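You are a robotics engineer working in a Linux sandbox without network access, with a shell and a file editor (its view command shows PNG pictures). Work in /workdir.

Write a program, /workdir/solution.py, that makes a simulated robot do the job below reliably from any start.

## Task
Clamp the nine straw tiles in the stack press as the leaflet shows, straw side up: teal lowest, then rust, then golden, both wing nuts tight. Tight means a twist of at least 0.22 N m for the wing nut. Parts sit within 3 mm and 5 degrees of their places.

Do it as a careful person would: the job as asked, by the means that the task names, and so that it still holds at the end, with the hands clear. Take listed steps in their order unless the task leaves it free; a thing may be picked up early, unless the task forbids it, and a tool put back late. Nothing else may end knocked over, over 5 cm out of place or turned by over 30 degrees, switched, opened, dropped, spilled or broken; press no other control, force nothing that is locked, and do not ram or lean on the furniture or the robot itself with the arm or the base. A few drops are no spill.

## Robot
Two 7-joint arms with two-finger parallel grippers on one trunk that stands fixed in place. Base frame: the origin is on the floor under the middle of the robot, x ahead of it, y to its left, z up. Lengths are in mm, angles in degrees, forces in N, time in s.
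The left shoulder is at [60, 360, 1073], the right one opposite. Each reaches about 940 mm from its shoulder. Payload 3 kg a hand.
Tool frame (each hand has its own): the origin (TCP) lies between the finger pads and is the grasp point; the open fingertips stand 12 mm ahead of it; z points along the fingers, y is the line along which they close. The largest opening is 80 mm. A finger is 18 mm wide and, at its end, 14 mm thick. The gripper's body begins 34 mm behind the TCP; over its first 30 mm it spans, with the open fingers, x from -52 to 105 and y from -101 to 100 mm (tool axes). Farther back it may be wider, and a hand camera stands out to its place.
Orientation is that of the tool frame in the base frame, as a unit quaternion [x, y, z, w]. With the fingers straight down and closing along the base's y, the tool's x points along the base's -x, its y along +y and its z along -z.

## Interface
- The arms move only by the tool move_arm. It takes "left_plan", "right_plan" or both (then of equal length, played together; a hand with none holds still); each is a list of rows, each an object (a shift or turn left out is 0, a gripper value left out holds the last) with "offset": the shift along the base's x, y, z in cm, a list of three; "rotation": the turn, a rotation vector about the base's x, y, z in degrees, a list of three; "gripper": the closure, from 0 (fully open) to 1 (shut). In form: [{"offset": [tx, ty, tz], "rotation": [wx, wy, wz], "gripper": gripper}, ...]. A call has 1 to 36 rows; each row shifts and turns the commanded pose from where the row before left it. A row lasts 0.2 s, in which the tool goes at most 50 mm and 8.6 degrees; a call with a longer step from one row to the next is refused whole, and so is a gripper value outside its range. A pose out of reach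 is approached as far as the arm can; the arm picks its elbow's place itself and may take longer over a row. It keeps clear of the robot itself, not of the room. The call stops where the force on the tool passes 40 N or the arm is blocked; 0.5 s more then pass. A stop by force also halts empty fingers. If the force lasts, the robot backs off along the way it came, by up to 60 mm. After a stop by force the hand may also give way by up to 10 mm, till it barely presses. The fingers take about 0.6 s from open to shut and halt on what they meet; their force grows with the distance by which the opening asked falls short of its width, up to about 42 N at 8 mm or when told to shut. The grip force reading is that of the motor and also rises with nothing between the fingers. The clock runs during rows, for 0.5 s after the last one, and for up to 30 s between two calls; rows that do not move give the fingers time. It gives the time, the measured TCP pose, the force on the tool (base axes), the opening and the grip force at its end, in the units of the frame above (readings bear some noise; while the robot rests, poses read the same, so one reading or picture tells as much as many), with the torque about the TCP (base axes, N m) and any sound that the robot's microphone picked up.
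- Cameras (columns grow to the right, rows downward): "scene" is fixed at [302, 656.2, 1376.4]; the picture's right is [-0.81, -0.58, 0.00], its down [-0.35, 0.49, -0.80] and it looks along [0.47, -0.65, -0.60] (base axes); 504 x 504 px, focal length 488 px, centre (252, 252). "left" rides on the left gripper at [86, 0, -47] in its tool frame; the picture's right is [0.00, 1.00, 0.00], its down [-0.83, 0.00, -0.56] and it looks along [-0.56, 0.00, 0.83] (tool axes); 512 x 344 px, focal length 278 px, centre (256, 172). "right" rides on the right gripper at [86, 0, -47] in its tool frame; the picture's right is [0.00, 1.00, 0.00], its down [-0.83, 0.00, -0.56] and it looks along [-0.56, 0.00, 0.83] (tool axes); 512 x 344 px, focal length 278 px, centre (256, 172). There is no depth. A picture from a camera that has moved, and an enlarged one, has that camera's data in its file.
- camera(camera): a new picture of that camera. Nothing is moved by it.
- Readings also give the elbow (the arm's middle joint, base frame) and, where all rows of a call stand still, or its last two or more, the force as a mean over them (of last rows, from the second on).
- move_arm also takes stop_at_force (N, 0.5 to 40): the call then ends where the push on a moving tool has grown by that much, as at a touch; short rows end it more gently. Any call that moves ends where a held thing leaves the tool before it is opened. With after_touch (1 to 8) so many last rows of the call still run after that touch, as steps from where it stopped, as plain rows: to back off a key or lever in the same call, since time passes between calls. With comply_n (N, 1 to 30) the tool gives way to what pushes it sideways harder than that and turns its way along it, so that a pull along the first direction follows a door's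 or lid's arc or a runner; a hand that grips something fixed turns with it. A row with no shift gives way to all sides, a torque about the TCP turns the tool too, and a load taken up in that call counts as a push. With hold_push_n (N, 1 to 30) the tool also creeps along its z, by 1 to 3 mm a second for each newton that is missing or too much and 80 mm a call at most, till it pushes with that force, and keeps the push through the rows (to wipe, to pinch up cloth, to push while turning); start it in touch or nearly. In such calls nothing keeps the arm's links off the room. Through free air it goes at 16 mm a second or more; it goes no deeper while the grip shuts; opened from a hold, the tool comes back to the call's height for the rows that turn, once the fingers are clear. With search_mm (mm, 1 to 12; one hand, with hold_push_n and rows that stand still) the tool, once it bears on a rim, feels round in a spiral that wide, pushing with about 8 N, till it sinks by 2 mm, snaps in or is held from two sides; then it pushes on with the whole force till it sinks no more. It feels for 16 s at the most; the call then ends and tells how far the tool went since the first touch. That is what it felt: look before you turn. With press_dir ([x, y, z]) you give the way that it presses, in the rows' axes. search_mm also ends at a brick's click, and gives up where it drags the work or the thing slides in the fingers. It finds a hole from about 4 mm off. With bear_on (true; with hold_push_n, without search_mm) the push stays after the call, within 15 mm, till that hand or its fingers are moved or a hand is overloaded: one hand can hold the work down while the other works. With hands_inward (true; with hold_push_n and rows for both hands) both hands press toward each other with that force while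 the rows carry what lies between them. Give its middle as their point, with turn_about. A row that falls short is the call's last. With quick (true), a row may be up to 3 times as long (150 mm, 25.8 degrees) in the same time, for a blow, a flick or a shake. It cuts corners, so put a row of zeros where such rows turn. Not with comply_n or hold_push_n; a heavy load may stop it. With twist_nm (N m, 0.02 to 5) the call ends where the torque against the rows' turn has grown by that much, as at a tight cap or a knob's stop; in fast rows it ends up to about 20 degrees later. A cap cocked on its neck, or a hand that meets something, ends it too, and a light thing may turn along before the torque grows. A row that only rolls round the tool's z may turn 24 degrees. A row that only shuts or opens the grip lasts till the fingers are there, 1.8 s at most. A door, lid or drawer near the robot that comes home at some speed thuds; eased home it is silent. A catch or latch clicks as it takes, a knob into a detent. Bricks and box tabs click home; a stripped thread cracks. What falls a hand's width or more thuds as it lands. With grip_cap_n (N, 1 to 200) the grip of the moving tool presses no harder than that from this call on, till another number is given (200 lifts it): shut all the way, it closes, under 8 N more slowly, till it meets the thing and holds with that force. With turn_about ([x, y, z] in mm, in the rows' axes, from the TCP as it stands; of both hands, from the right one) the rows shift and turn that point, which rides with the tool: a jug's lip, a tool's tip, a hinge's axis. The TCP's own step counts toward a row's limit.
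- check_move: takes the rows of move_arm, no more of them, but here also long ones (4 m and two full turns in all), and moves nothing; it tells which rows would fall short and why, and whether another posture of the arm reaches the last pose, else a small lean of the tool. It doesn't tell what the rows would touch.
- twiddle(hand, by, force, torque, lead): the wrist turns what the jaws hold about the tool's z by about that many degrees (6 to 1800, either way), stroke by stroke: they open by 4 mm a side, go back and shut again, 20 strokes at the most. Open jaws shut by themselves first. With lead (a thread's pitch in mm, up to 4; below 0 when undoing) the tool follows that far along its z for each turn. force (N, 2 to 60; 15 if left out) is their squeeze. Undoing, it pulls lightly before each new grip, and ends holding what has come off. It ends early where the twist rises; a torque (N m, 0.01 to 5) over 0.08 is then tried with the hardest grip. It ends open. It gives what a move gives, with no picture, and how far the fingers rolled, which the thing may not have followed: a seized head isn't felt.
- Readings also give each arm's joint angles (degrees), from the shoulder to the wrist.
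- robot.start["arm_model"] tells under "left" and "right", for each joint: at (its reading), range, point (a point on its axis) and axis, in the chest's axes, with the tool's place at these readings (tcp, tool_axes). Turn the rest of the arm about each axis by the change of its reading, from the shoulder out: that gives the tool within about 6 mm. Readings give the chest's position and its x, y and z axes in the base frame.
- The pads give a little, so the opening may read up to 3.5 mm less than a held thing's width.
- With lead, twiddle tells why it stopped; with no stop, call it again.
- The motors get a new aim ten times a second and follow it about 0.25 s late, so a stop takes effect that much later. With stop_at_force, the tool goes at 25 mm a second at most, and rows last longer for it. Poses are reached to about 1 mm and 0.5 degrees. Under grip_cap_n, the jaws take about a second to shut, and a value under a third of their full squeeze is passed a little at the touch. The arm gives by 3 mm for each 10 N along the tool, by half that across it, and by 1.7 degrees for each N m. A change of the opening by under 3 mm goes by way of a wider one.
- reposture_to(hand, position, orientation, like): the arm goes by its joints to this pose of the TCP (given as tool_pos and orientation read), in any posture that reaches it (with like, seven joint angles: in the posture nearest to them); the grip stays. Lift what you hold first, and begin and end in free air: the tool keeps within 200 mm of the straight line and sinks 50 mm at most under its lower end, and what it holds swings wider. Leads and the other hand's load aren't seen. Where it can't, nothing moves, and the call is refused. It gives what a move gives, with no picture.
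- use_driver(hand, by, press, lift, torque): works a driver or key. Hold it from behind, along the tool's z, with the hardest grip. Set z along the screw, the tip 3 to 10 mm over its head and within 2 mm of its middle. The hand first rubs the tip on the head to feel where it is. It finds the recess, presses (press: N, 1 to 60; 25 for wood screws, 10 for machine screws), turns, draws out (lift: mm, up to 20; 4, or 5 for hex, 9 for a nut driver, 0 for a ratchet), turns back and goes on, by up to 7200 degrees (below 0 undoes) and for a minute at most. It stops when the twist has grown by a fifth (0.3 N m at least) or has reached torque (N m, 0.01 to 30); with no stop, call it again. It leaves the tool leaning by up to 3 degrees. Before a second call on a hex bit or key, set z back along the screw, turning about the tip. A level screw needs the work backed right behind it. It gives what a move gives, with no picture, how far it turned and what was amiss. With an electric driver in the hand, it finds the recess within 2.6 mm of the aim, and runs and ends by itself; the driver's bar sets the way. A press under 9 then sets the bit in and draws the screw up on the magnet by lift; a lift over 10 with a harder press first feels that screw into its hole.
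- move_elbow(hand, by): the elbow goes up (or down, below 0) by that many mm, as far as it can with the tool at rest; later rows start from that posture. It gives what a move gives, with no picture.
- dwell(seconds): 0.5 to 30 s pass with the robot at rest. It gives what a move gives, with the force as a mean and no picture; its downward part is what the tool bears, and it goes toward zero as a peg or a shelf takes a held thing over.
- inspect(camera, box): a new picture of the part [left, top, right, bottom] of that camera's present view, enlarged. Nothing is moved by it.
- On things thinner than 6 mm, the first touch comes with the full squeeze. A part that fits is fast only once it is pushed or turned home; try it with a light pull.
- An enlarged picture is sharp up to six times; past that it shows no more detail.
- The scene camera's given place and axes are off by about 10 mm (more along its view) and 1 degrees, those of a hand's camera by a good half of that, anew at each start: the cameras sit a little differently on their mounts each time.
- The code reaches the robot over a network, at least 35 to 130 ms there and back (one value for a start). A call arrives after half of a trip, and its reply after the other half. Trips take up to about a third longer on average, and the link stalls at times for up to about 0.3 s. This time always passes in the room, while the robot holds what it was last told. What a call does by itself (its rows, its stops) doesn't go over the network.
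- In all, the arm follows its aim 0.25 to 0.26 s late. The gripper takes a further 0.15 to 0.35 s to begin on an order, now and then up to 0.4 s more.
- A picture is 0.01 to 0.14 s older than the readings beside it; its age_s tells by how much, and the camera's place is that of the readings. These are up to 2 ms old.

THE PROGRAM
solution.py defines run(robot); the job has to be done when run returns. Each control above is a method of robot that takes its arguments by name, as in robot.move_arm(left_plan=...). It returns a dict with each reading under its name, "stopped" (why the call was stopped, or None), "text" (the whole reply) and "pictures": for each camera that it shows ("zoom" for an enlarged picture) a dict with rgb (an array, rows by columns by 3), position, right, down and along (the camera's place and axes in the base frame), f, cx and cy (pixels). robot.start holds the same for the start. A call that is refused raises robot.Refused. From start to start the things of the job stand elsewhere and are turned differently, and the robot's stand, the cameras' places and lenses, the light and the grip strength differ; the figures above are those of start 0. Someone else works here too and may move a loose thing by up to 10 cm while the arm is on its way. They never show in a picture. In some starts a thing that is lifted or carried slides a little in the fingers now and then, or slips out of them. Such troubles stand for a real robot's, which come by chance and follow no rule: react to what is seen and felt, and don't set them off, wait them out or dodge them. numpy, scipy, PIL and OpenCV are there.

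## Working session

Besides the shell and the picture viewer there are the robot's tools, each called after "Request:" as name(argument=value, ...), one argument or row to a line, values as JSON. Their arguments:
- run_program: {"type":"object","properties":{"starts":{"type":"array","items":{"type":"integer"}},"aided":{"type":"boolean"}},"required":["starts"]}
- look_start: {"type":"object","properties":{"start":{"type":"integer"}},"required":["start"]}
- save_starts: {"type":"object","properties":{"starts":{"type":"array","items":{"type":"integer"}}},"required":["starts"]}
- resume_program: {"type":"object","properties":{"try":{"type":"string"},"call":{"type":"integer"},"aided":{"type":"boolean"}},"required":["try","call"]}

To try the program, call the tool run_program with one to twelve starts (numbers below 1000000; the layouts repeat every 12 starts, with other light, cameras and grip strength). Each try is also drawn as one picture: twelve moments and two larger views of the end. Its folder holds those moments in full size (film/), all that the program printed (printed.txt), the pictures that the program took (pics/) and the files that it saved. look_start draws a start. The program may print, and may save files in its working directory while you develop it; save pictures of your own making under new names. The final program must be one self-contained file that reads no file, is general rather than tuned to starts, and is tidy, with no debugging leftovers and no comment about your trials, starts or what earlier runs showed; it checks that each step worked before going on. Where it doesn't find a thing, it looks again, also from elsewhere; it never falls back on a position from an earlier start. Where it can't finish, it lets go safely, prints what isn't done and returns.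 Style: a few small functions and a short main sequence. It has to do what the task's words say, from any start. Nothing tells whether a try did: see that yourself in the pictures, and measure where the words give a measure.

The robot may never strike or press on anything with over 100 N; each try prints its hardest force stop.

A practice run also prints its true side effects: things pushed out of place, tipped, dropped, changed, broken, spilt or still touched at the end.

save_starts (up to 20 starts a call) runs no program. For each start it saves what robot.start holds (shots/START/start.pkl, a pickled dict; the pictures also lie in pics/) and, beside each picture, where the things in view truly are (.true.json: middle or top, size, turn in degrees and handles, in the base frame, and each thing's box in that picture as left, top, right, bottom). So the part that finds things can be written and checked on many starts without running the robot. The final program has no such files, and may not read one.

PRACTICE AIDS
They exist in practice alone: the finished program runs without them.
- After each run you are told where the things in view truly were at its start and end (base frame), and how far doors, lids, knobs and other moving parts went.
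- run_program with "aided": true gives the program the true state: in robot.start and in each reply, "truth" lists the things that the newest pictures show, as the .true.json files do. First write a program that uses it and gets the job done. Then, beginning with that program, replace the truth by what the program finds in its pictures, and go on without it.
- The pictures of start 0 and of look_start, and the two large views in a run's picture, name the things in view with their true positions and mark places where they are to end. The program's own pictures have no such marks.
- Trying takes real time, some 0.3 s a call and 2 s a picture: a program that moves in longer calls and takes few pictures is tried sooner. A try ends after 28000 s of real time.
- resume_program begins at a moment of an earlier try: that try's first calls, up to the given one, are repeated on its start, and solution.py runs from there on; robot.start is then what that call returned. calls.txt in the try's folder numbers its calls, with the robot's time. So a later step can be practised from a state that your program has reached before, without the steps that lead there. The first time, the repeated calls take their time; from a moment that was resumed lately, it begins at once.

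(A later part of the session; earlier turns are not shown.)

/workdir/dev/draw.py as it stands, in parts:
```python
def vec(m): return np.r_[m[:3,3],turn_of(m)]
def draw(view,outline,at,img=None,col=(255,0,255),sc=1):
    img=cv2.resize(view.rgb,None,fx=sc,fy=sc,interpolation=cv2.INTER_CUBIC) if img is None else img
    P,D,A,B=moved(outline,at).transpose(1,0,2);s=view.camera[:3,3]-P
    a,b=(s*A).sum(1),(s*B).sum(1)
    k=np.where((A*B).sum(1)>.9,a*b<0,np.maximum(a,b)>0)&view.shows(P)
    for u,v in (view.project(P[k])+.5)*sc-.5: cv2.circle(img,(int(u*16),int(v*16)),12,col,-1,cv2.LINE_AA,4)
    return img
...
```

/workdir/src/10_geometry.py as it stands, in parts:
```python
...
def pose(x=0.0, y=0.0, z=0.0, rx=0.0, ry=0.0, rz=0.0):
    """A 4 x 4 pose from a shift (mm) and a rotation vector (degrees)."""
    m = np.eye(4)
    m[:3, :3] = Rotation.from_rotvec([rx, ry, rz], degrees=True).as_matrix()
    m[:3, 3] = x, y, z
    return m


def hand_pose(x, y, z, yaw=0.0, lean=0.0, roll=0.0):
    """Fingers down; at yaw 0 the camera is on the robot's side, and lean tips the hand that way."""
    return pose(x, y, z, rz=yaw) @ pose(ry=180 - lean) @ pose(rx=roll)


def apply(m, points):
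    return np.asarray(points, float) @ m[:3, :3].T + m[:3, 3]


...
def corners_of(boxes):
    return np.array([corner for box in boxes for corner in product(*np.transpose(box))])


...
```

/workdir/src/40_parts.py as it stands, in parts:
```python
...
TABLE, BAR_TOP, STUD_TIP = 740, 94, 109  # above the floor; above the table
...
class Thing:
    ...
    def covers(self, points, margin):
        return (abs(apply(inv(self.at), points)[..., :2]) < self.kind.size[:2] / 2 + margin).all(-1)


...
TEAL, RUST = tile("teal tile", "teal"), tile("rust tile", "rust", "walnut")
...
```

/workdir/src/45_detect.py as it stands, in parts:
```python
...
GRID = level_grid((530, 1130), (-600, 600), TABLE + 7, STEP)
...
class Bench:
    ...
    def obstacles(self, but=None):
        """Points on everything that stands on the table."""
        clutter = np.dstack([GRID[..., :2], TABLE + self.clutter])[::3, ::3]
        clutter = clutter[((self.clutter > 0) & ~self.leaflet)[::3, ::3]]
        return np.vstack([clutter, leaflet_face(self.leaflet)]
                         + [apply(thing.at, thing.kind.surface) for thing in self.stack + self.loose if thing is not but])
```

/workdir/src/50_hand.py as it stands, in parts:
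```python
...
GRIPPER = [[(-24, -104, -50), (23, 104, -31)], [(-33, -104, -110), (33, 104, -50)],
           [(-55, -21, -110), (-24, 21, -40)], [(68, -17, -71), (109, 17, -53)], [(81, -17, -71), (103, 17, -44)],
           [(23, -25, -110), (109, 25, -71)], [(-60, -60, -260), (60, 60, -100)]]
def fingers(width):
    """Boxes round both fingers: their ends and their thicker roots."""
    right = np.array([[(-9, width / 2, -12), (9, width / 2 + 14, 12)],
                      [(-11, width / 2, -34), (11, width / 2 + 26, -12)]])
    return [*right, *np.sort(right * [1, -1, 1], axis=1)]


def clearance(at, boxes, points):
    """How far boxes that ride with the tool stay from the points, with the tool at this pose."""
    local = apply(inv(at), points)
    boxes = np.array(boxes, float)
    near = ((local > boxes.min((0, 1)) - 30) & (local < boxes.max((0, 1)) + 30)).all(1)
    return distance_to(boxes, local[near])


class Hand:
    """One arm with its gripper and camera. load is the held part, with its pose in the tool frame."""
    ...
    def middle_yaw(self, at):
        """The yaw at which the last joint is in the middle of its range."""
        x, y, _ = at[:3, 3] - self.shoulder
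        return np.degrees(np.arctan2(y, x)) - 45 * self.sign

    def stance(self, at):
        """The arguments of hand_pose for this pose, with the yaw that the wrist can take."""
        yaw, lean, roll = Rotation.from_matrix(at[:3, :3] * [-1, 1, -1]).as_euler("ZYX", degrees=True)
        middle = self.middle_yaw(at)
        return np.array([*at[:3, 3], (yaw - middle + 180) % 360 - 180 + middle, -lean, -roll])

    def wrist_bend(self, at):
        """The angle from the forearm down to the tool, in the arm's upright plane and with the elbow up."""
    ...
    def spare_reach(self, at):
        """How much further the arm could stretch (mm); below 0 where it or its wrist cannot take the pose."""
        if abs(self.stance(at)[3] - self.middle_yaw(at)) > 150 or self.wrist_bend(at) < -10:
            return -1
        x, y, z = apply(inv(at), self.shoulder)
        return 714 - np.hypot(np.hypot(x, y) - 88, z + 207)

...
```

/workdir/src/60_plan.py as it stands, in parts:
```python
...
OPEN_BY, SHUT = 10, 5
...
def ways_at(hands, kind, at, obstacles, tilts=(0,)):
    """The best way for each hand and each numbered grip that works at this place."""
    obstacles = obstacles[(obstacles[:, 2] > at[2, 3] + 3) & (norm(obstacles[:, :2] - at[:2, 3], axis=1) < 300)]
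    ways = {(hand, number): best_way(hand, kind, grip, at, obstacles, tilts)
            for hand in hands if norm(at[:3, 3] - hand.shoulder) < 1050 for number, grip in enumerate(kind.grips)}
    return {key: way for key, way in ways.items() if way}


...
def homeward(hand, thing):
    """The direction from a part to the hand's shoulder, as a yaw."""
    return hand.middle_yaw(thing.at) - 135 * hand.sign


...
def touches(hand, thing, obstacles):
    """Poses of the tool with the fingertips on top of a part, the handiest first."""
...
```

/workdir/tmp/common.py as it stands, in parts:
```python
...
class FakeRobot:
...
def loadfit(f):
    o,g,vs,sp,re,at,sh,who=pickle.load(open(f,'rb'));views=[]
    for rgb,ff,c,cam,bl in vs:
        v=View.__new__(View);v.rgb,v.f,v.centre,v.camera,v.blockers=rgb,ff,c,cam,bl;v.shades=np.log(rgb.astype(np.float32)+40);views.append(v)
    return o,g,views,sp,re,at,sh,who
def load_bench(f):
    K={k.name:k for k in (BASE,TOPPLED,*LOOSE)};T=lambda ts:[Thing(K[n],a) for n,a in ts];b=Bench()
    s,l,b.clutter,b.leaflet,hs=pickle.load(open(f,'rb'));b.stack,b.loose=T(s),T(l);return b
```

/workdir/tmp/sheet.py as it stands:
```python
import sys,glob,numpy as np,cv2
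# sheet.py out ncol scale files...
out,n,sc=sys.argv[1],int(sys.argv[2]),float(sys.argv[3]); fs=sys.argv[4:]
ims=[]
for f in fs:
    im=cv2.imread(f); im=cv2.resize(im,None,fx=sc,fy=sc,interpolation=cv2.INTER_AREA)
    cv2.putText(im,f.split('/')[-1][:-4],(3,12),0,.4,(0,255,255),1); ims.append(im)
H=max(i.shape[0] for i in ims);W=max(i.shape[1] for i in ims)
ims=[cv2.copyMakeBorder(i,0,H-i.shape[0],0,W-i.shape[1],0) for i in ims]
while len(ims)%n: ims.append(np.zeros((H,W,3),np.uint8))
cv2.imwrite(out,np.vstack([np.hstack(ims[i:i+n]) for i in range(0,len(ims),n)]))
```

View /workdir/tmp/s.png

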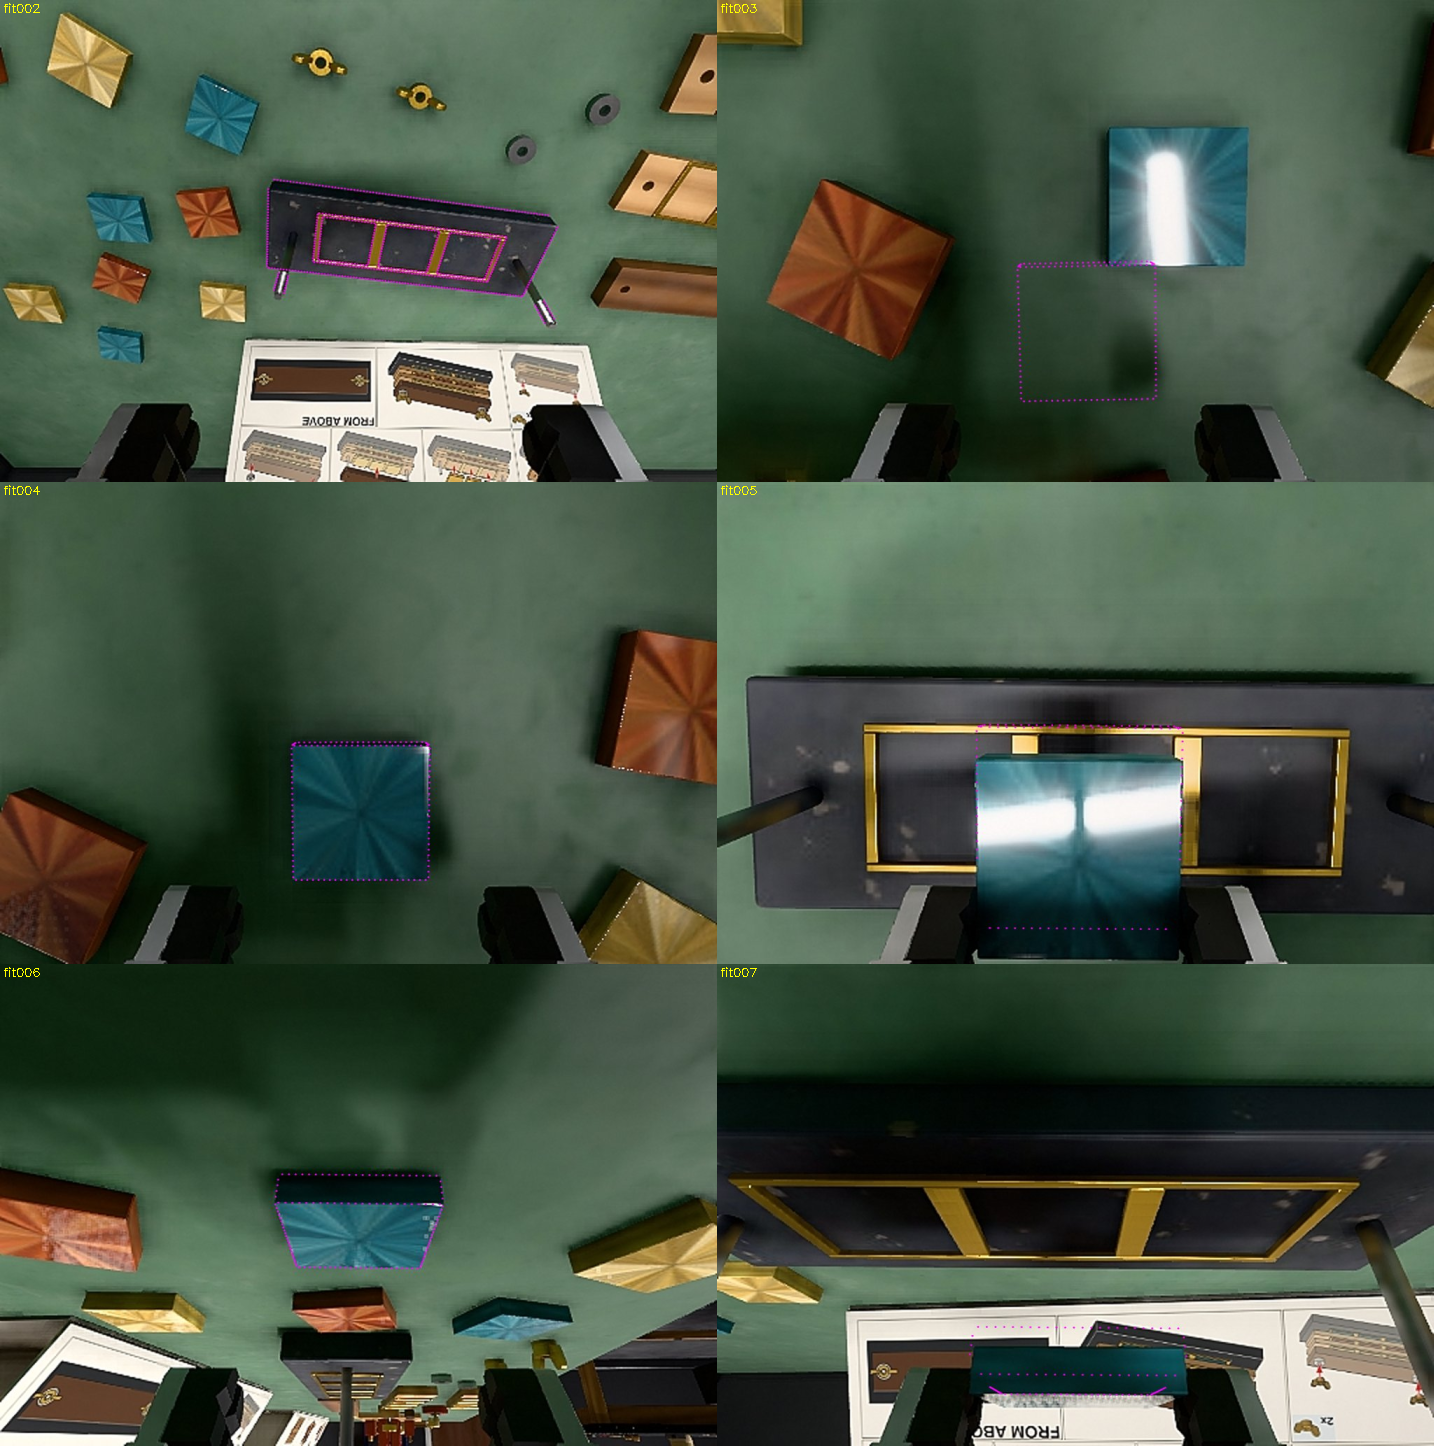

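```bash
cd /workdir; cat > tmp/a1.py <<'E'
exec(open('/workdir/tmp/common.py').read())
for s in (12,13,14,15,16,17,18,19,100,105,202,203):
    fs=sorted(glob.glob(f'runs/021_start{s}/state_*.pkl'))
    if not fs: continue
    hs=pickle.load(open(fs[0],'rb'))[4]
    ch=[l.split('change')[1].split('share')[0] for l in open(f'runs/021_start{s}/dev.txt') if 'check_load' in l and 'fit' in l][:2]
    print(s,vec(hs[0][0]),hs[0][2][2,3].round(1),vec(hs[1][0]),hs[1][2][2,3].round(1),*ch)
ims=[]
for n in (5,7):
    o,g,views,sp,re,at,sh,who=loadfit(f'runs/021_start14/fit{n:03d}.pkl')
    ims.append(draw(views[0],o,g,sc=2)[...,::-1])
cv2.imwrite('tmp/s.png',np.hstack(ims)[::1,::1])
E
python3 tmp/a1.py; cat dev/draw.py
```

```text
12 [-0.38  1.6   5.71 -0.03 -0.06 -0.51] 1.3 [-1.95  0.99 -6.48 -0.29  0.34 -1.04] -1.0  [3.53, -0.78, 0.11, -0.34, -0.16, -0.16]   [3.98, -0.25, -0.49, -0.05, -0.61, 0.29] 
13 [-6.72 -7.6  10.12  0.33 -0.22  0.4 ] 1.4 [ 3.13 -1.64 -3.74  0.17  0.1   0.17] -0.9  [3.56, -0.0, 0.98, 0.14, 0.01, -0.02]   [0.46, -0.26, 0.13, 0.11, 0.09, -0.16] 
14 [ 1.23  7.   -4.95  0.13  0.2  -0.07] 1.4 [-1.09 -4.41  3.6   0.39  0.1  -0.32] -0.7  [-6.49, -0.05, -0.78, 0.01, -1.06, -0.14]   [-2.33, -0.07, -2.58, 0.12, 0.52, -0.06] 
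15 [-2.82  0.78  1.09 -0.18  0.11 -0.63] 1.3 [ 4.48  5.37 -9.01  0.75 -0.12 -0.21] -0.2  [0.38, -0.47, 0.85, -0.28, 0.1, -0.04]   [0.73, -0.49, 0.32, -0.2, -0.11, -0.06] 
16 [-6.09  1.42 -8.49  0.45 -0.32 -0.33] 1.8 [ 1.06 -3.16  6.63  0.71  0.67  0.39] -0.4  [3.88, -0.05, 0.06, -0.03, -0.16, 0.06]   [0.5, -0.06, -0.25, 0.16, -0.13, 0.03] 
17 [-2.74 -0.24 -3.82 -0.3   0.23  0.37] 1.3 [ 1.03  0.76 -1.53  0.46  0.07 -0.31] -0.7  [1.19, -0.36, 0.92, -0.08, -0.06, -0.07]   [1.28, -0.42, 1.31, -0.12, -0.48, -0.07] 
18 [-0.49  3.72  5.21 -0.06  0.13  0.09] 1.2 [ 1.03 -2.7   1.25 -0.01  0.49 -0.25] -0.6  [1.05, 0.17, 0.45, -0.08, -0.9, 0.35]   [0.87, -0.47, 0.39, -0.23, 0.15, -0.01] 
19 [-7.02 -3.72 -1.03 -0.22  0.1  -0.1 ] 1.6 [-4.64  1.34  4.89 -0.29 -0.44 -0.12] -0.9  [0.36, 0.41, -0.17, 0.05, -0.03, -0.1]   [0.96, 0.54, 0.67, 0.04, 0.06, -0.15] 
100 [-1.38 -0.25 -8.06 -0.09 -0.35  0.07] 0.6 [ 1.33  0.18  1.52  0.   -0.22  0.51] -0.1  [-0.35, -0.51, -2.94, 0.05, 2.19, 0.12]   [0.04, -0.65, 0.54, -0.01, -0.22, -0.03] 
105 [-7.29  1.84  4.91  0.2  -1.15  0.23] 1.4 [  1.88  -2.06 -14.14  -0.24   0.14  -0.34] -1.1  [1.27, 0.62, 1.49, -0.06, -1.0, 0.1]   [-0.11, 0.1, 0.27, -0.04, -0.44, 0.03] 
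def vec(m): return np.r_[m[:3,3],turn_of(m)]
def draw(view,outline,at,img=None,col=(255,0,255),sc=1):
    img=cv2.resize(view.rgb,None,fx=sc,fy=sc,interpolation=cv2.INTER_CUBIC) if img is None else img
    P,D,A,B=moved(outline,at).transpose(1,0,2);s=view.camera[:3,3]-P
    a,b=(s*A).sum(1),(s*B).sum(1)
    k=np.where((A*B).sum(1)>.9,a*b<0,np.maximum(a,b)>0)&view.shows(P)
    for u,v in (view.project(P[k])+.5)*sc-.5: cv2.circle(img,(int(u*16),int(v*16)),12,col,-1,cv2.LINE_AA,4)
    return img
def save(ims,n=3,name='/workdir/tmp/s.png'):
    H=max(i.shape[0] for i in ims);W=max(i.shape[1] for i in ims)
    ims=[cv2.copyMakeBorder(i,0,H-i.shape[0],0,W-i.shape[1],0) for i in ims]
    while len(ims)%n: ims.append(np.zeros((H,W,3),np.uint8))
    cv2.imwrite(name,np.vstack([np.hstack(ims[i:i+n]) for i in range(0,len(ims),n)])[...,::-1])
```

View /workdir/tmp/s.png

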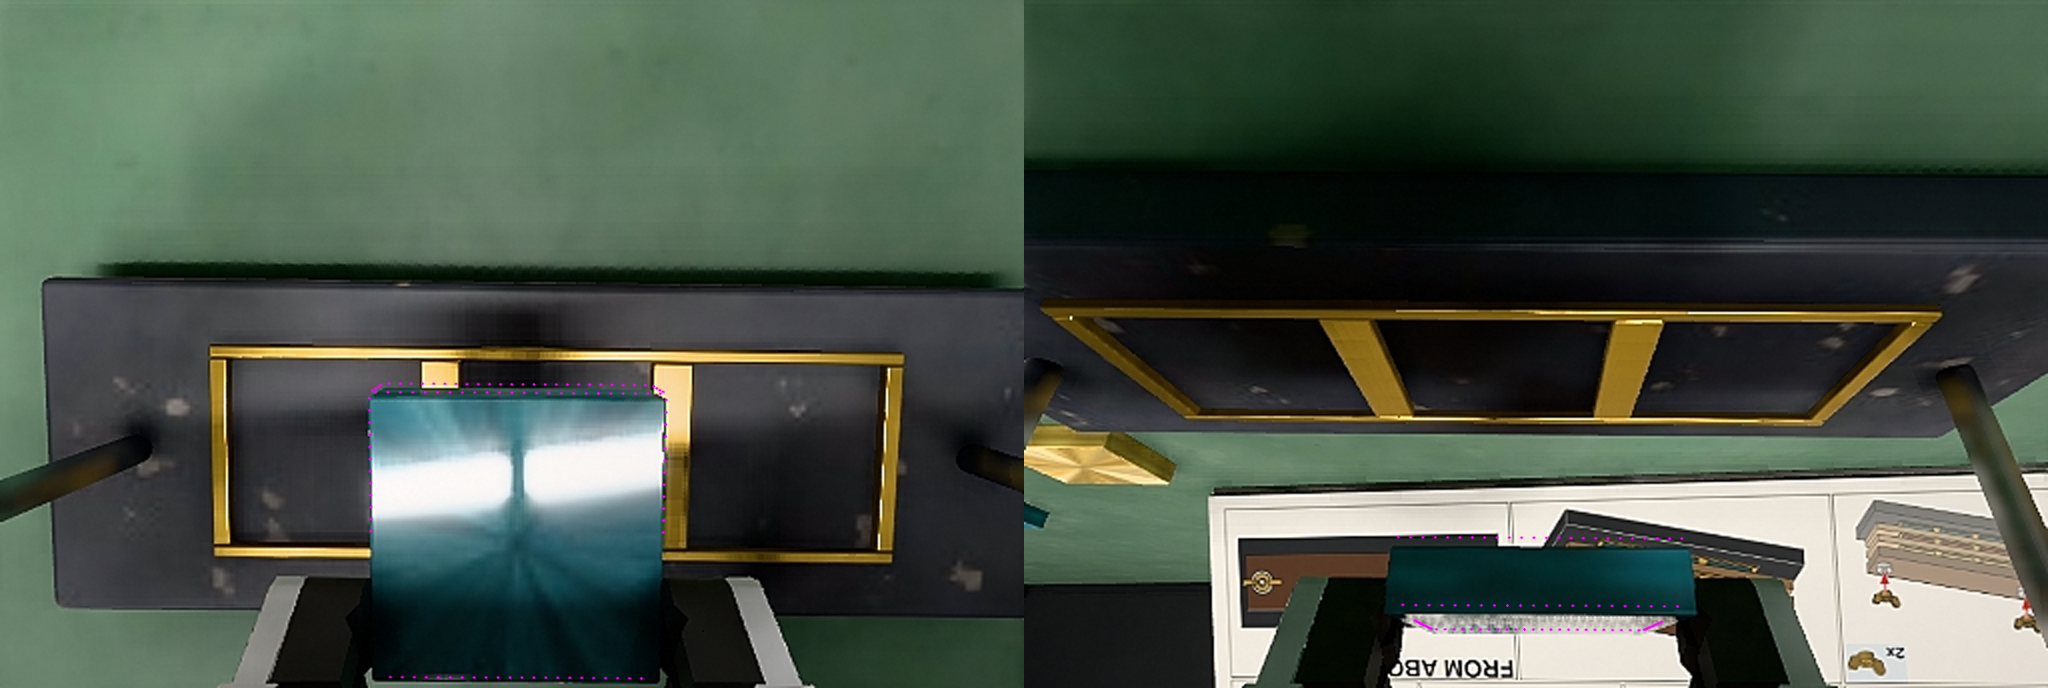

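```bash
cd /workdir; sed 's/ q \[[^]]*\] el \[[^]]*\]//; s/{[^}]*}//; s/ M \[[^]]*\]//' runs/021_start14/dev.txt | awk '$1>308 && $1<480' | grep -v "calibrate\.\(go\|set\)\|survey" | cut -c1-130 | head -90
```

```text
 308.8 r aim.go 6  [751.1   2.2 825.3  -7.8  24.9  -0.1] w 47.2 F [ 0.  -0.3 -0.4] 
 310.1 r aim.go 3  [752.1   0.  824.3  -7.8  24.9  -0.1] w 47.2 F [ 0.1 -0.1 -0.1] 
 310.1   fit 9 check_load. change [0.32, -0.12, 0.7, -0.03, 0.4, -0.05] share 0.91 at [771.8  -2.8 807.    0.1   0.5  -7.8]
 310.1   fit 10 measure_stack. change [0.57, 0.54, 0.13, 0.01, 0.0, 0.15] share 0.78 at [770.9  -1.9 740.1   0.    0.   82.3]
 312.0 r aim.settle 4  [751.9   0.3 785.2  -7.9  25.2   0. ] w 47.2 F [0.2 0.1 0. ] 
 313.2 r aim.settle 3  [751.1   0.4 785.5  -7.9  25.2   0. ] w 47.2 F [ 0.1  0.1 -0.2] 
 319.8 r seat.bear_down 30  [752.    0.2 781.5  -8.   25.4  -0.2] w 47.2 F [ 1.1 -0.2  3.3] 
 321.1 r feel_wall.bear_down 3  [750.7   0.5 781.5  -7.9  25.4  -0.3] w 47.2 F [ 2.  -0.7  3.8] 
 322.3 r feel_wall.bear_down 3  [750.3   0.3 781.6  -7.7  25.6  -0.1] w 47.2 F [6.2 0.8 3.5] 
 323.5 r feel_wall.bear_down 3  [750.6   0.5 781.5  -7.9  25.4  -0.1] w 47.2 F [ 1.2 -1.   3.7] 
 323.5 WALL True
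 324.7 r feel_wall.bear_down 3  [751.1   1.7 781.7  -8.   25.5  -0.2] w 47.2 F [ 1.  -0.8  3.8] 
 325.9 r feel_wall.bear_down 3  [751.3   3.7 781.4  -7.9  25.5  -0.3] w 47.2 F [ 1.1 -0.8  3.4] 
 327.2 r feel_wall.bear_down 3  [751.3   4.4 781.5  -7.9  25.4  -0.1] w 47.2 F [ 0.6 -0.8  3.9] 
 328.4 r feel_wall.bear_down 3  [751.5   6.  781.5  -7.9  25.4  -0.1] w 47.2 F [ 1.3 -0.6  3.6] 
 329.6 r feel_wall.bear_down 3  [751.7   8.  781.6  -8.   25.4  -0.2] w 47.2 F [ 0.6 -1.   3.8] 
 331.0 r feel_wall.bear_down 4  [750.8   1.4 781.5  -7.8  25.4  -0.2] w 47.2 F [2.7 1.5 3.1] 
 331.0 WALL False
 332.2 r feel_wall.bear_down 3  [750.5   0.5 781.5  -7.8  25.4  -0.2] w 47.2 F [2.2 1.5 4.2] 
 333.5 r feel_wall.bear_down 3  [750.5  -1.3 781.6  -7.9  25.4  -0.3] w 47.2 F [2.5 1.9 3.7] 
 334.7 r feel_wall.bear_down 3  [750.3  -2.7 781.3  -7.8  25.5  -0.2] w 47.2 F [2.4 2.2 4.7] 
 336.0 r feel_wall.bear_down 3  [750.   -4.5 781.4  -7.8  25.5  -0.1] w 47.2 F [1.9 1.7 3.4] 
 337.2 r feel_wall.bear_down 3  [749.8  -5.6 781.4  -7.9  25.4  -0.1] w 47.2 F [2.  1.7 3.9] 
 338.6 r feel_wall.bear_down 4  [750.8  -0.7 781.5  -7.9  25.2  -0.1] w 47.2 F [ 0.3 -1.2  3.6] 
 338.6 WALL False
 345.2 r seat.bear_down 30  [750.9   0.1 781.5  -8.   25.2  -0.2] w 47.2 F [ 0.5 -0.9  3.6] 
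 346.5 r feel_wall.bear_down 3  [750.5   0.4 781.6  -7.8  25.5  -0.1] w 47.2 F [ 3.7 -1.6  4. ] 
 347.7 r feel_wall.bear_down 3  [748.4   1.  781.7  -7.9  25.4   0.1] w 47.2 F [ 5.1 -0.4  4.4] 
 348.9 r feel_wall.bear_down 3  [749.1   1.4 781.5  -7.8  25.2   0.1] w 47.2 F [-0.9 -0.5  4.1] 
 348.9 WALL True
 350.2 r feel_wall.bear_down 3  [749.7   2.2 781.6  -7.9  25.4   0.1] w 47.2 F [-0.1 -1.2  3.7] 
 351.4 r feel_wall.bear_down 3  [750.    2.9 781.7  -7.9  25.4   0.1] w 47.2 F [-0.5 -1.4  3.6] 
 352.6 r feel_wall.bear_down 3  [750.2   4.4 781.6  -7.9  25.4   0.1] w 47.2 F [ 0.1 -1.3  3.8] 
 353.8 r feel_wall.bear_down 3  [750.5   6.1 781.5  -7.9  25.4   0.1] w 47.2 F [ 0.1 -0.8  3.9] 
 355.1 r feel_wall.bear_down 3  [750.6   7.7 781.4  -7.9  25.4   0.1] w 47.2 F [-0.3 -1.1  3. ] 
 356.6 r feel_wall.bear_down 4  [749.6   1.8 781.6  -7.9  25.4  -0. ] w 47.2 F [-0.2  1.6  3.8] 
 356.6 WALL False
 357.8 r feel_wall.bear_down 3  [748.8   0.3 781.7  -7.8  25.4   0. ] w 47.2 F [-0.3  1.3  4.1] 
 359.0 r feel_wall.bear_down 3  [748.8  -1.4 781.6  -7.7  25.4   0.1] w 47.2 F [-0.1  1.5  3.8] 
 360.3 r feel_wall.bear_down 3  [749.   -2.4 781.6  -7.7  25.4   0.1] w 47.2 F [-0.2  1.3  4. ] 
 361.5 r feel_wall.bear_down 3  [748.2  -4.7 781.5  -7.8  25.2   0.1] w 47.2 F [-0.7  0.6  3.5] 
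 362.7 r feel_wall.bear_down 3  [748.5  -6.  781.7  -7.8  25.3   0. ] w 47.2 F [0.2 1.1 3.2] 
 364.1 r feel_wall.bear_down 4  [749.5   0.5 781.7  -7.9  25.3   0.1] w 47.2 F [-0.5 -1.3  4.4] 
 364.1 WALL False
 370.8 r seat.bear_down 30  [750.5  -0.2 781.6  -7.9  25.2  -0.1] w 47.2 F [ 1.4 -2.   4.2] 
 372.0 r feel_wall.bear_down 3  [748.    0.5 781.4  -7.9  25.4   0.1] w 47.2 F [ 3.7 -0.2  4.5] 
 373.2 r feel_wall.bear_down 3  [746.5   1.1 781.7  -7.8  25.1   0.1] w 47.2 F [ 0.9 -0.3  4.1] 
 374.5 r feel_wall.bear_down 3  [745.4   0.7 781.5  -7.9  25.3   0.1] w 47.2 F [1.2 0.1 4.4] 
 375.7 r feel_wall.bear_down 3  [743.5   1.4 781.5  -7.9  25.3   0.1] w 47.2 F [ 1.4 -0.3  4.1] 
 376.9 r feel_wall.bear_down 3  [742.    1.5 781.3  -7.9  25.3   0.1] w 47.2 F [0.9 0.  4.2] 
 378.4 r feel_wall.bear_down 4  [748.8   1.5 781.5  -7.9  25.2   0. ] w 47.2 F [-1.1  0.5  3.3] 
 378.4 WALL False
 379.6 r feel_wall.bear_down 3  [750.8   1.  781.6  -7.9  25.2  -0.2] w 47.2 F [-1.2  0.3  4. ] 
 380.8 r feel_wall.bear_down 3  [752.1   0.5 781.4  -8.   25.2  -0.2] w 47.2 F [-1.1 -0.   3.8] 
 382.1 r feel_wall.bear_down 3  [752.9   0.6 781.4  -8.   25.2  -0.2] w 47.2 F [-1.1  0.1  4.8] 
 383.3 r feel_wall.bear_down 3  [754.5  -0.5 781.3  -8.   25.2  -0.2] w 47.2 F [-1.4  0.7  4.2] 
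 384.6 r feel_wall.bear_down 3  [757.   -0.6 781.3  -7.9  25.2  -0.1] w 47.2 F [-2.9 -0.3  3.4] 
 386.0 r feel_wall.bear_down 4  [750.4   0.5 781.4  -7.8  25.4   0. ] w 47.2 F [ 3.4 -0.1  3.4] 
 386.0 WALL False
 386.0 short teal tile 1.5 False
 388.3 r aim.go 8  [749.4   0.  827.7  -7.9  24.6   0. ] w 47.2 F [-0.1 -0.2 -0.1] 
 389.5 r aim.go 3  [751.6   1.5 825.5  -7.9  24.6   0. ] w 47.2 F [ 0.3  0.  -0.3] 
 389.5   fit 11 check_load. change [0.05, -0.15, 0.74, -0.06, 0.17, -0.01] share 0.94 at [770.9  -1.3 808.2  -0.1   0.5  -7.9]
 389.5   fit 12 measure_stack. change [-0.06, -0.04, -0.03, 0.01, 0.0, 0.01] share 0.77 at [770.9  -2.  740.1   0.    0.   82.3]
 391.4 r aim.settle 4  [752.3   0.8 785.   -7.9  25.2   0. ] w 47.2 F [-0.   0.4 -0.8] 
 392.6 r aim.settle 3  [751.9   0.6 784.9  -7.9  25.2   0. ] w 47.2 F [-0.2 -0.1 -0.1] 
 399.3 r seat.bear_down 30  [752.8   0.  781.4  -8.   25.4  -0.2] w 47.2 F [ 0.8 -0.6  3.9] 
 400.5 r feel_wall.bear_down 3  [751.1   0.9 781.2  -8.   25.4  -0.2] w 47.2 F [ 0.8 -0.6  3.8] 
 401.8 r feel_wall.bear_down 3  [750.6   0.8 781.3  -7.8  25.5  -0.1] w 47.2 F [4. 0. 4.] 
 403.0 r feel_wall.bear_down 3  [748.6   0.9 781.6  -7.6  25.2   0.1] w 47.2 F [6.3 0.5 4.3] 
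 404.2 r feel_wall.bear_down 3  [749.    1.2 781.7  -7.6  25.1   0.1] w 47.2 F [-1.1 -0.5  3.9] 
 404.2 WALL True
 405.4 r feel_wall.bear_down 3  [749.2   2.2 781.6  -7.6  25.2   0.1] w 47.2 F [-0.1 -1.2  3.8] 
 406.7 r feel_wall.bear_down 3  [749.9   3.  781.5  -7.6  25.2   0.1] w 47.2 F [-0.3 -0.9  3.8] 
 407.9 r feel_wall.bear_down 3  [749.9   4.5 781.4  -7.6  25.2   0.1] w 47.2 F [ 0.3 -1.3  4. ] 
 409.1 r feel_wall.bear_down 3  [750.5   6.5 781.7  -7.6  25.2   0.1] w 47.2 F [-0.1 -1.3  3.9] 
 410.4 r feel_wall.bear_down 3  [750.3   8.3 781.4  -7.6  25.2   0.1] w 47.2 F [ 0.  -1.2  3.5] 
 411.8 r feel_wall.bear_down 4  [749.6   2.6 781.7  -7.7  25.2  -0.1] w 47.2 F [-0.3  1.5  3.2] 
 411.8 WALL False
 413.0 r feel_wall.bear_down 3  [749.5   0.2 781.5  -7.6  25.2   0.1] w 47.2 F [0.3 0.8 3.4] 
 414.2 r feel_wall.bear_down 3  [748.7  -1.4 781.6  -7.6  25.2   0.1] w 47.2 F [0.5 0.6 3.5] 
 415.5 r feel_wall.bear_down 3  [748.7  -2.6 781.5  -7.6  25.1  -0.1] w 47.2 F [-0.1  1.   3.5] 
 416.7 r feel_wall.bear_down 3  [748.7  -3.9 781.5  -7.6  25.1  -0.1] w 47.2 F [-0.3  1.2  3.3] 
 417.9 r feel_wall.bear_down 3  [748.6  -6.1 781.3  -7.6  25.1  -0.1] w 47.2 F [-0.2  0.8  3. ] 
 419.4 r feel_wall.bear_down 4  [749.5   0.5 781.5  -7.6  25.2   0.1] w 47.2 F [-0.3 -1.6  4.1] 
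 419.4 WALL False
 426.0 r seat.bear_down 30  [750.5   0.4 781.4  -7.7  25.3  -0.1] w 47.2 F [ 3.2 -0.7  3.8] 
 427.2 r feel_wall.bear_down 3  [748.    1.4 781.5  -7.6  25.2   0.1] w 47.2 F [ 3.  -0.5  3.7] 
 428.4 r feel_wall.bear_down 3  [746.2   1.7 781.6  -7.6  25.2   0.1] w 47.2 F [ 0.6 -0.1  3.7] 
 429.7 r feel_wall.bear_down 3  [745.7   1.8 781.5  -7.6  25.2   0.1] w 47.2 F [ 0.8 -0.4  3.7] 
```

```bash
cd /workdir; sed 's/ q \[[^]]*\] el \[[^]]*\]//; s/{[^}]*}//; s/ M \[[^]]*\]//' runs/021_start19/dev.txt | awk '/STEP 22 -60/{f=1} f' | grep -v "survey" | cut -c1-150 | head -24; cd runs/021_start19; ls fit*.jpg | tail -2; ls pics/*right.png | tail -3; python3 ../../tmp/sheet.py /workdir/tmp/s.png 2 0.7 $(ls fit*.jpg | tail -2); python3 ../../tmp/sheet.py /workdir/tmp/s2.png 2 1.4 pics/000_scene.png $(ls pics/*right.png | tail -1)
```

```text
 257.7 STEP 22 -60
 257.7 drag teal tile [ 925.2 -362.6]
 257.7 TROUBLE the teal tile lies where it cannot be gripped
 281.4 r recover.set_width 4  [760.8  37.2 821.6  85.3  20.1  -0. ] w 66.9 F [-0.1  0.2  0. ] 
 283.3 r recover.rise 6  [760.5  37.4 866.5  85.3  20.1  -0. ] w 66.9 F [-0.4 -0.2 -0.2] 
 290.0 r park.travel 23  [ 401.  -341.1  959.8    0.1   -0.1   -0.1] w 66.9 F [-0.3 -0.4 -0.1] 
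 295.5 STEP 22 -60
 295.5 drag teal tile [ 926.5 -361.9]
 295.5 TROUBLE the teal tile lies where it cannot be gripped
 327.1 SLOW 15 recover.set_width
 327.1 l recover.set_width 4  [ 589.6   37.5 1080.8   -0.2   -0.3   -0.1] w 80.2 F [-0.1  0.1 -0.2] 
 328.9 l recover.rise 6  [ 588.    37.7 1125.2   -0.2   -0.3   -0.1] w 80.2 F [-0.1 -0.2 -0.2] 
 332.3 STEP 22 -60
 332.3 drag teal tile [ 926.4 -361.7]
 332.3 TROUBLE the teal tile lies where it cannot be gripped
 363.8 SLOW 15 recover.set_width
 363.8 l recover.set_width 4  [ 589.2   37.4 1080.    -0.2    0.2   -0.1] w 80.2 F [0.1 0.1 0.1] 
 365.7 l recover.rise 6  [ 590.    39.  1125.5   -0.2    0.2   -0.1] w 80.2 F [-0.4  0.2  0.4] 
 369.1 STEP 22 -60
 369.1 drag teal tile [ 926.3 -361.7]
 369.1 TROUBLE the teal tile lies where it cannot be gripped
 400.6 l recover.set_width 4  [ 590.5   39.1 1079.     0.3   -0.2   -0. ] w 80.2 F [-0.   0.  -0.3] 
 402.4 l recover.rise 6  [ 589.5   39.2 1122.7    0.3   -0.2   -0. ] w 80.2 F [-0.   0.1  0.2] 
 407.1 STEP 22 -60
fit012.jpg
fit013.jpg
pics/098_right.png
pics/107_right.png
pics/125_right.png
```

View /workdir/tmp/s2.png

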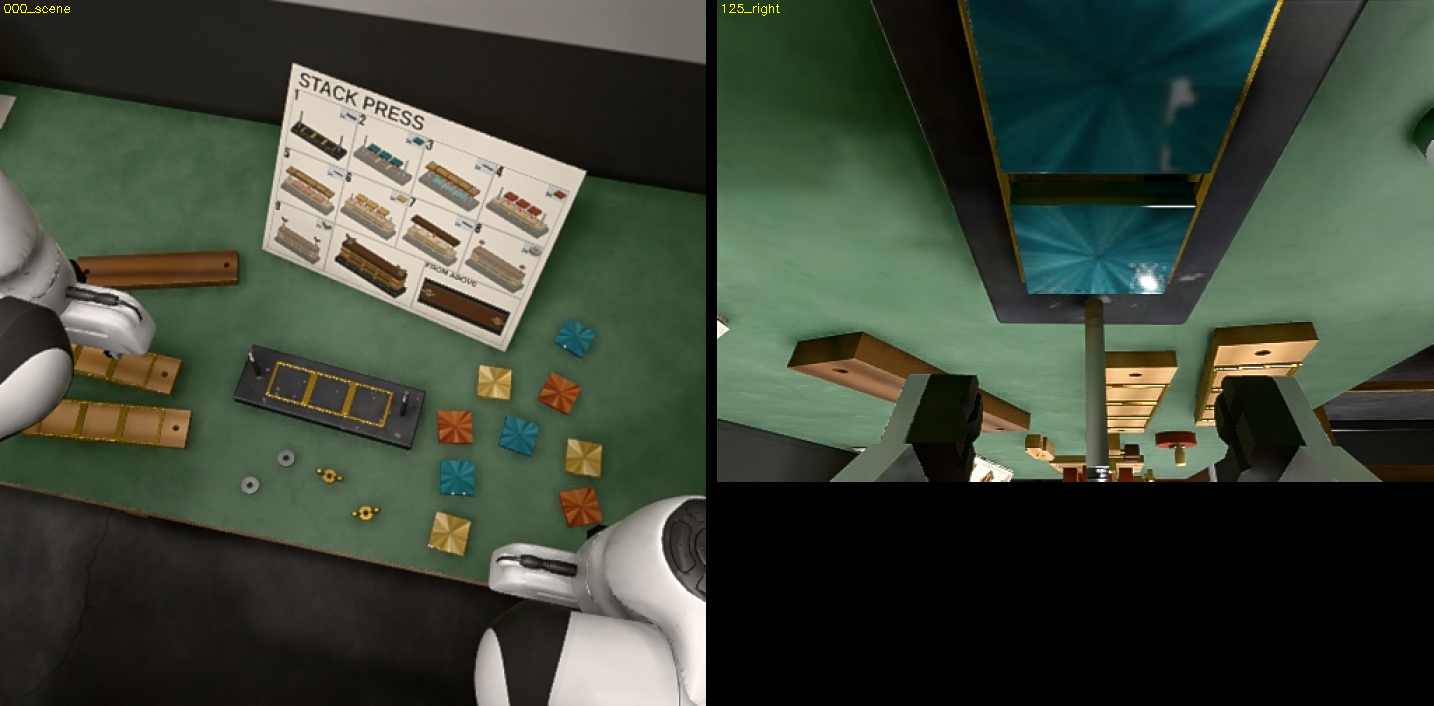

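```bash
cd /workdir; cat > tmp/a2.py <<'E'
exec(open('/workdir/tmp/common.py').read())
b=load_bench('runs/021_start19/state_22_-60.pkl')
R=FakeRobot(7); h=Hand(R,'right'); print(h.shoulder)
for t in b.loose: print(t.kind.name,vec(t.at))
thing=[t for t in b.loose if t.kind is TEAL][0]
ob=b.obstacles(thing)
print(len(ob), ob[(norm(ob[:,:2]-thing.at[:2,3],axis=1)<150)&(ob[:,2]>760)].min(0), np.argwhere(b.clutter>0).shape)
t0=time.time()
T=list(islice(touches(h,thing,ob),20)); print(len(T),time.time()-t0)
for t in T[:5]: print(h.stance(t),h.spare_reach(t))
for d in (20,40,60,80,100,120,150):
  print(d,[len(ways_at([h],TEAL,pose(*apply(pose(rz=homeward(h,thing)+turn),[d,0,0]))@thing.at,ob)) for turn in range(-90,91,30)])
im=np.uint8(np.dstack([b.clutter*4,b.leaflet*255,0*b.clutter]))
for t in b.loose+b.stack: im[t.covers(GRID,0)]=(100,100,255)
cv2.imwrite('tmp/s.png',im[::-1])
E
python3 tmp/a2.py; grep -n "chest\|shoulder" runs/021_start19/calls.txt | head -3; head -c 600 runs/021_start19/pics/000_right.json
```

```text
[  59.9 -359.9 1073. ]
pressure bar [909.98 300.16 739.41   0.01  -0.02 104.57]
teal tile [ 926.46 -361.73  739.97    0.     -0.     67.45]
rust tile [ 747.49 -202.68  739.9    -0.     -0.     11.68]
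rust tile [ 831.1  -346.94  739.86    0.     -0.     70.17]
golden tile [ 827.06 -249.44  740.2    -0.01   -0.01    1.87]
golden tile [ 594.22 -216.9   740.08   -0.01   -0.     -4.26]
wing nut [639.04 -39.34 739.9   -0.    -0.    81.32]
wing nut [598.21 -99.75 739.97  -0.    -0.   111.27]
washer [604.33  68.19 739.95   0.    -0.    -0.21]
washer [652.45  27.22 739.95   0.     0.    -0.52]
rust tile [ 665.85 -390.85  739.92   -0.     -0.     21.2 ]
golden tile [ 737.08 -389.01  740.     -0.     -0.      0.11]
caul [744.17 344.48 740.33  -0.01  -0.02  87.85]
caul [650.8  302.57 740.53  -0.02  -0.02  96.36]
15990 [ 881.41 -306.93  761.6 ] (26382, 2)
0 2.5366296768188477
20 [0, 0, 0, 0, 0, 0, 0]
40 [0, 0, 0, 0, 56, 40, 17]
60 [0, 0, 2, 7, 72, 50, 14]
80 [0, 1, 13, 4, 71, 60, 14]
100 [0, 0, 18, 62, 64, 66, 13]
120 [0, 13, 21, 2, 91, 74, 10]
150 [0, 0, 39, 11, 91, 84, 9]
{"position": [420.6, -329.7, 1073.2], "right": [0.0008, 1.0, 0.0014], "down": [0.8268, -0.0014, 0.5625], "along": [0.5625, 0.0007, -0.8268], "f": 277.7, "cx": 256.0, "cy": 172.0, "age_s": 0.109}
```

Request:
save_starts(
  starts=[19,31,43,55,12,14],
)

```text
shots/19: start.pkl, pics/000_scene.true.json, pics/000_right.true.json, pics/000_left.true.json
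shots/31: start.pkl, pics/000_scene.true.json, pics/000_right.true.json, pics/000_left.true.json
shots/43: start.pkl, pics/000_scene.true.json, pics/000_right.true.json, pics/000_left.true.json
shots/55: start.pkl, pics/000_scene.true.json, pics/000_right.true.json, pics/000_left.true.json
shots/12: start.pkl, pics/000_scene.true.json, pics/000_right.true.json, pics/000_left.true.json
shots/14: start.pkl, pics/000_scene.true.json, pics/000_right.true.json, pics/000_left.true.json
```

View /workdir/tmp/s.png

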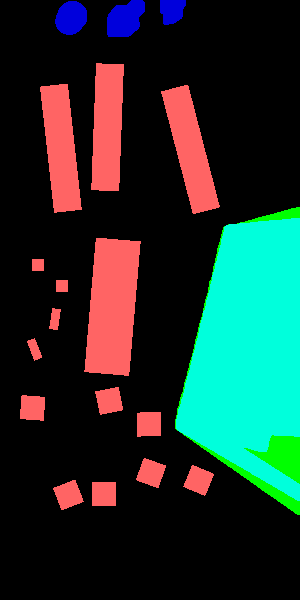

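```bash
cd /workdir; python3 - <<'E'
import json,glob
for s in (7,19,31,43,55):
    T=json.load(open(f'shots/{s}/pics/000_scene.true.json'))['things']
    print(s,[(t['name'][:9],t['centre'][:2],round(t.get('yaw',0))) for t in T if 'teal' in t['name'] or 'leaf' in t['name'] or 'base' in t['name']])
E
```

```text
7 [('iron pres', [754.0, -15.0], -95), ('teal stra', [752.0, -296.0], -98), ('teal stra', [673.0, -217.0], -82), ('teal stra', [925.0, -363.0], -113)]
19 [('iron pres', [754.0, -15.0], -95), ('teal stra', [752.0, -296.0], -98), ('teal stra', [673.0, -217.0], -82), ('teal stra', [925.0, -363.0], -113)]
31 [('iron pres', [754.0, -15.0], -95), ('teal stra', [752.0, -296.0], -98), ('teal stra', [673.0, -217.0], -82), ('teal stra', [925.0, -363.0], -113)]
43 [('iron pres', [754.0, -15.0], -95), ('teal stra', [752.0, -296.0], -98), ('teal stra', [673.0, -217.0], -82), ('teal stra', [925.0, -363.0], -113)]
55 [('iron pres', [754.0, -15.0], -95), ('teal stra', [752.0, -296.0], -98), ('teal stra', [673.0, -217.0], -82), ('teal stra', [925.0, -363.0], -113)]
```

```bash
cd /workdir; cat > tmp/a3.py <<'E'
exec(open('/workdir/tmp/common.py').read())
b=load_bench('runs/021_start19/state_22_-60.pkl')
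R=FakeRobot(7); hand=h=Hand(R,'right')
thing=[t for t in b.loose if t.kind is TEAL][0]
ob=b.obstacles(thing)
out=[]
for along, turn, lean, spin in product((0,), range(-60, 61, 10), range(10, 66, 5), range(-90, 91, 30)):
        tool = hand_pose(0, 0, 0, homeward(hand, thing) + turn, -lean) @ pose(rz=spin)
        tips = apply(tool, corners_of(fingers(SHUT)))
        contact = tips[tips[:, 2] < tips[:, 2].min() + 0.1].mean(0)
        tool = pose(*apply(thing.at, [0, 0, 10]) - contact) @ tool
        out.append((turn,lean,spin,h.spare_reach(tool),apply(tool, corners_of(GRIPPER))[:, 2].min()-TABLE,clearance(tool, GRIPPER + fingers(SHUT), ob),h.wrist_bend(tool),h.stance(tool)[3]-h.middle_yaw(tool)))
out=np.array(out)
print(homeward(hand,thing),h.middle_yaw(thing.at))
print(out[np.argsort(-out[:,3])][:8])
k=(out[:,3]>0);print(k.sum(),out[k][np.argsort(-out[k,5])][:8])
print(out[(out[:,0]==0)&(out[:,2]==0)])
E
python3 tmp/a3.py; grep -h "drag" runs/0*_start7/dev.txt | cut -c1-200| head
```

```text
179.87870003660265 44.878700036602666
[[ 30.    65.    30.    27.67 -23.28   0.    -1.3  110.77]
 [ 20.    65.    30.    26.75 -23.28   0.    -7.91 100.68]
 [ 30.    60.    30.    25.94 -17.67   1.     2.05 115.41]
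 [ 20.    60.    30.    25.82 -17.67   0.    -3.25 105.34]
 [ 20.    55.    30.    24.59 -11.85   1.51   2.39 109.22]
 [-20.    65.     0.    24.29  -9.75   0.    -6.65 114.84]
 [-20.    60.     0.    23.85  -3.87   0.    -2.58 114.87]
 [ 30.    55.    30.    23.61 -11.85   5.12   7.21 119.27]]
280 [[ 40.    45.    30.     9.65   0.25  16.95  27.11 135.15]
 [ 40.    50.    60.     6.96 -26.19  16.13  25.97 105.22]
 [ 50.    50.    30.     2.11  -5.86  15.34  34.24 142.59]
 [ 40.    45.    60.     2.57 -18.51  14.27  32.32 106.98]
 [ 30.    50.    60.    14.92 -26.19  13.59  15.84  95.24]
 [ 40.    45.   -90.     2.97 -21.5   13.23  31.84 -95.13]
 [ 40.    45.    90.     2.97 -21.5   13.23  31.84  84.87]
 [ 40.    40.    30.     4.42   6.44  12.84  34.37 137.3 ]]
[[  0.    10.     0.   -46.43  49.71   0.    70.84 135.  ]
 [  0.    15.     0.   -31.34  47.62   0.    64.8  135.  ]
 [  0.    20.     0.   -17.78  43.1    0.    58.63 135.  ]
 [  0.    25.     0.    -5.94  37.66   0.    51.67 135.  ]
 [  0.    30.     0.     3.99  32.     0.    37.2  135.  ]
 [  0.    35.     0.    11.87  26.18   0.    27.74 135.  ]
 [  0.    40.     0.    17.55  20.23   0.    19.42 135.  ]
 [  0.    45.     0.    20.95  14.21   0.    11.83 135.  ]
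 [  0.    50.     0.    22.     8.15   0.     4.88 135.  ]
 [  0.    55.     0.    20.69   2.11   0.    -1.45 135.  ]
 [  0.    60.     0.    17.03  -3.87   0.    -7.09 135.  ]
 [  0.    65.     0.    -1.    -9.75   0.   -11.84 135.  ]]
 164.4 drag teal tile [ 925.8 -362.6]
 187.8 r drag.go 27  [ 919.5 -371.1  773.4  189.7  -40.1    0.3] w 9.6 F [ 0.2 -0.2 -0.2] M [-0.02, 0.0, 0.04] 
 189.0 r drag.go 3  [ 922.1 -371.8  775.2  189.7  -40.1    0.3] w 9.6 F [ 0.1  0.1 -0.3] M [0.0, -0.01, 0.02] 
 198.2 r drag.move 4  [ 886.  -408.7  805.2  189.9  -40.1    0.1] w 9.6 F [0.  0.1 0.3] M [-0.03, 0.0, 0.0] 
```

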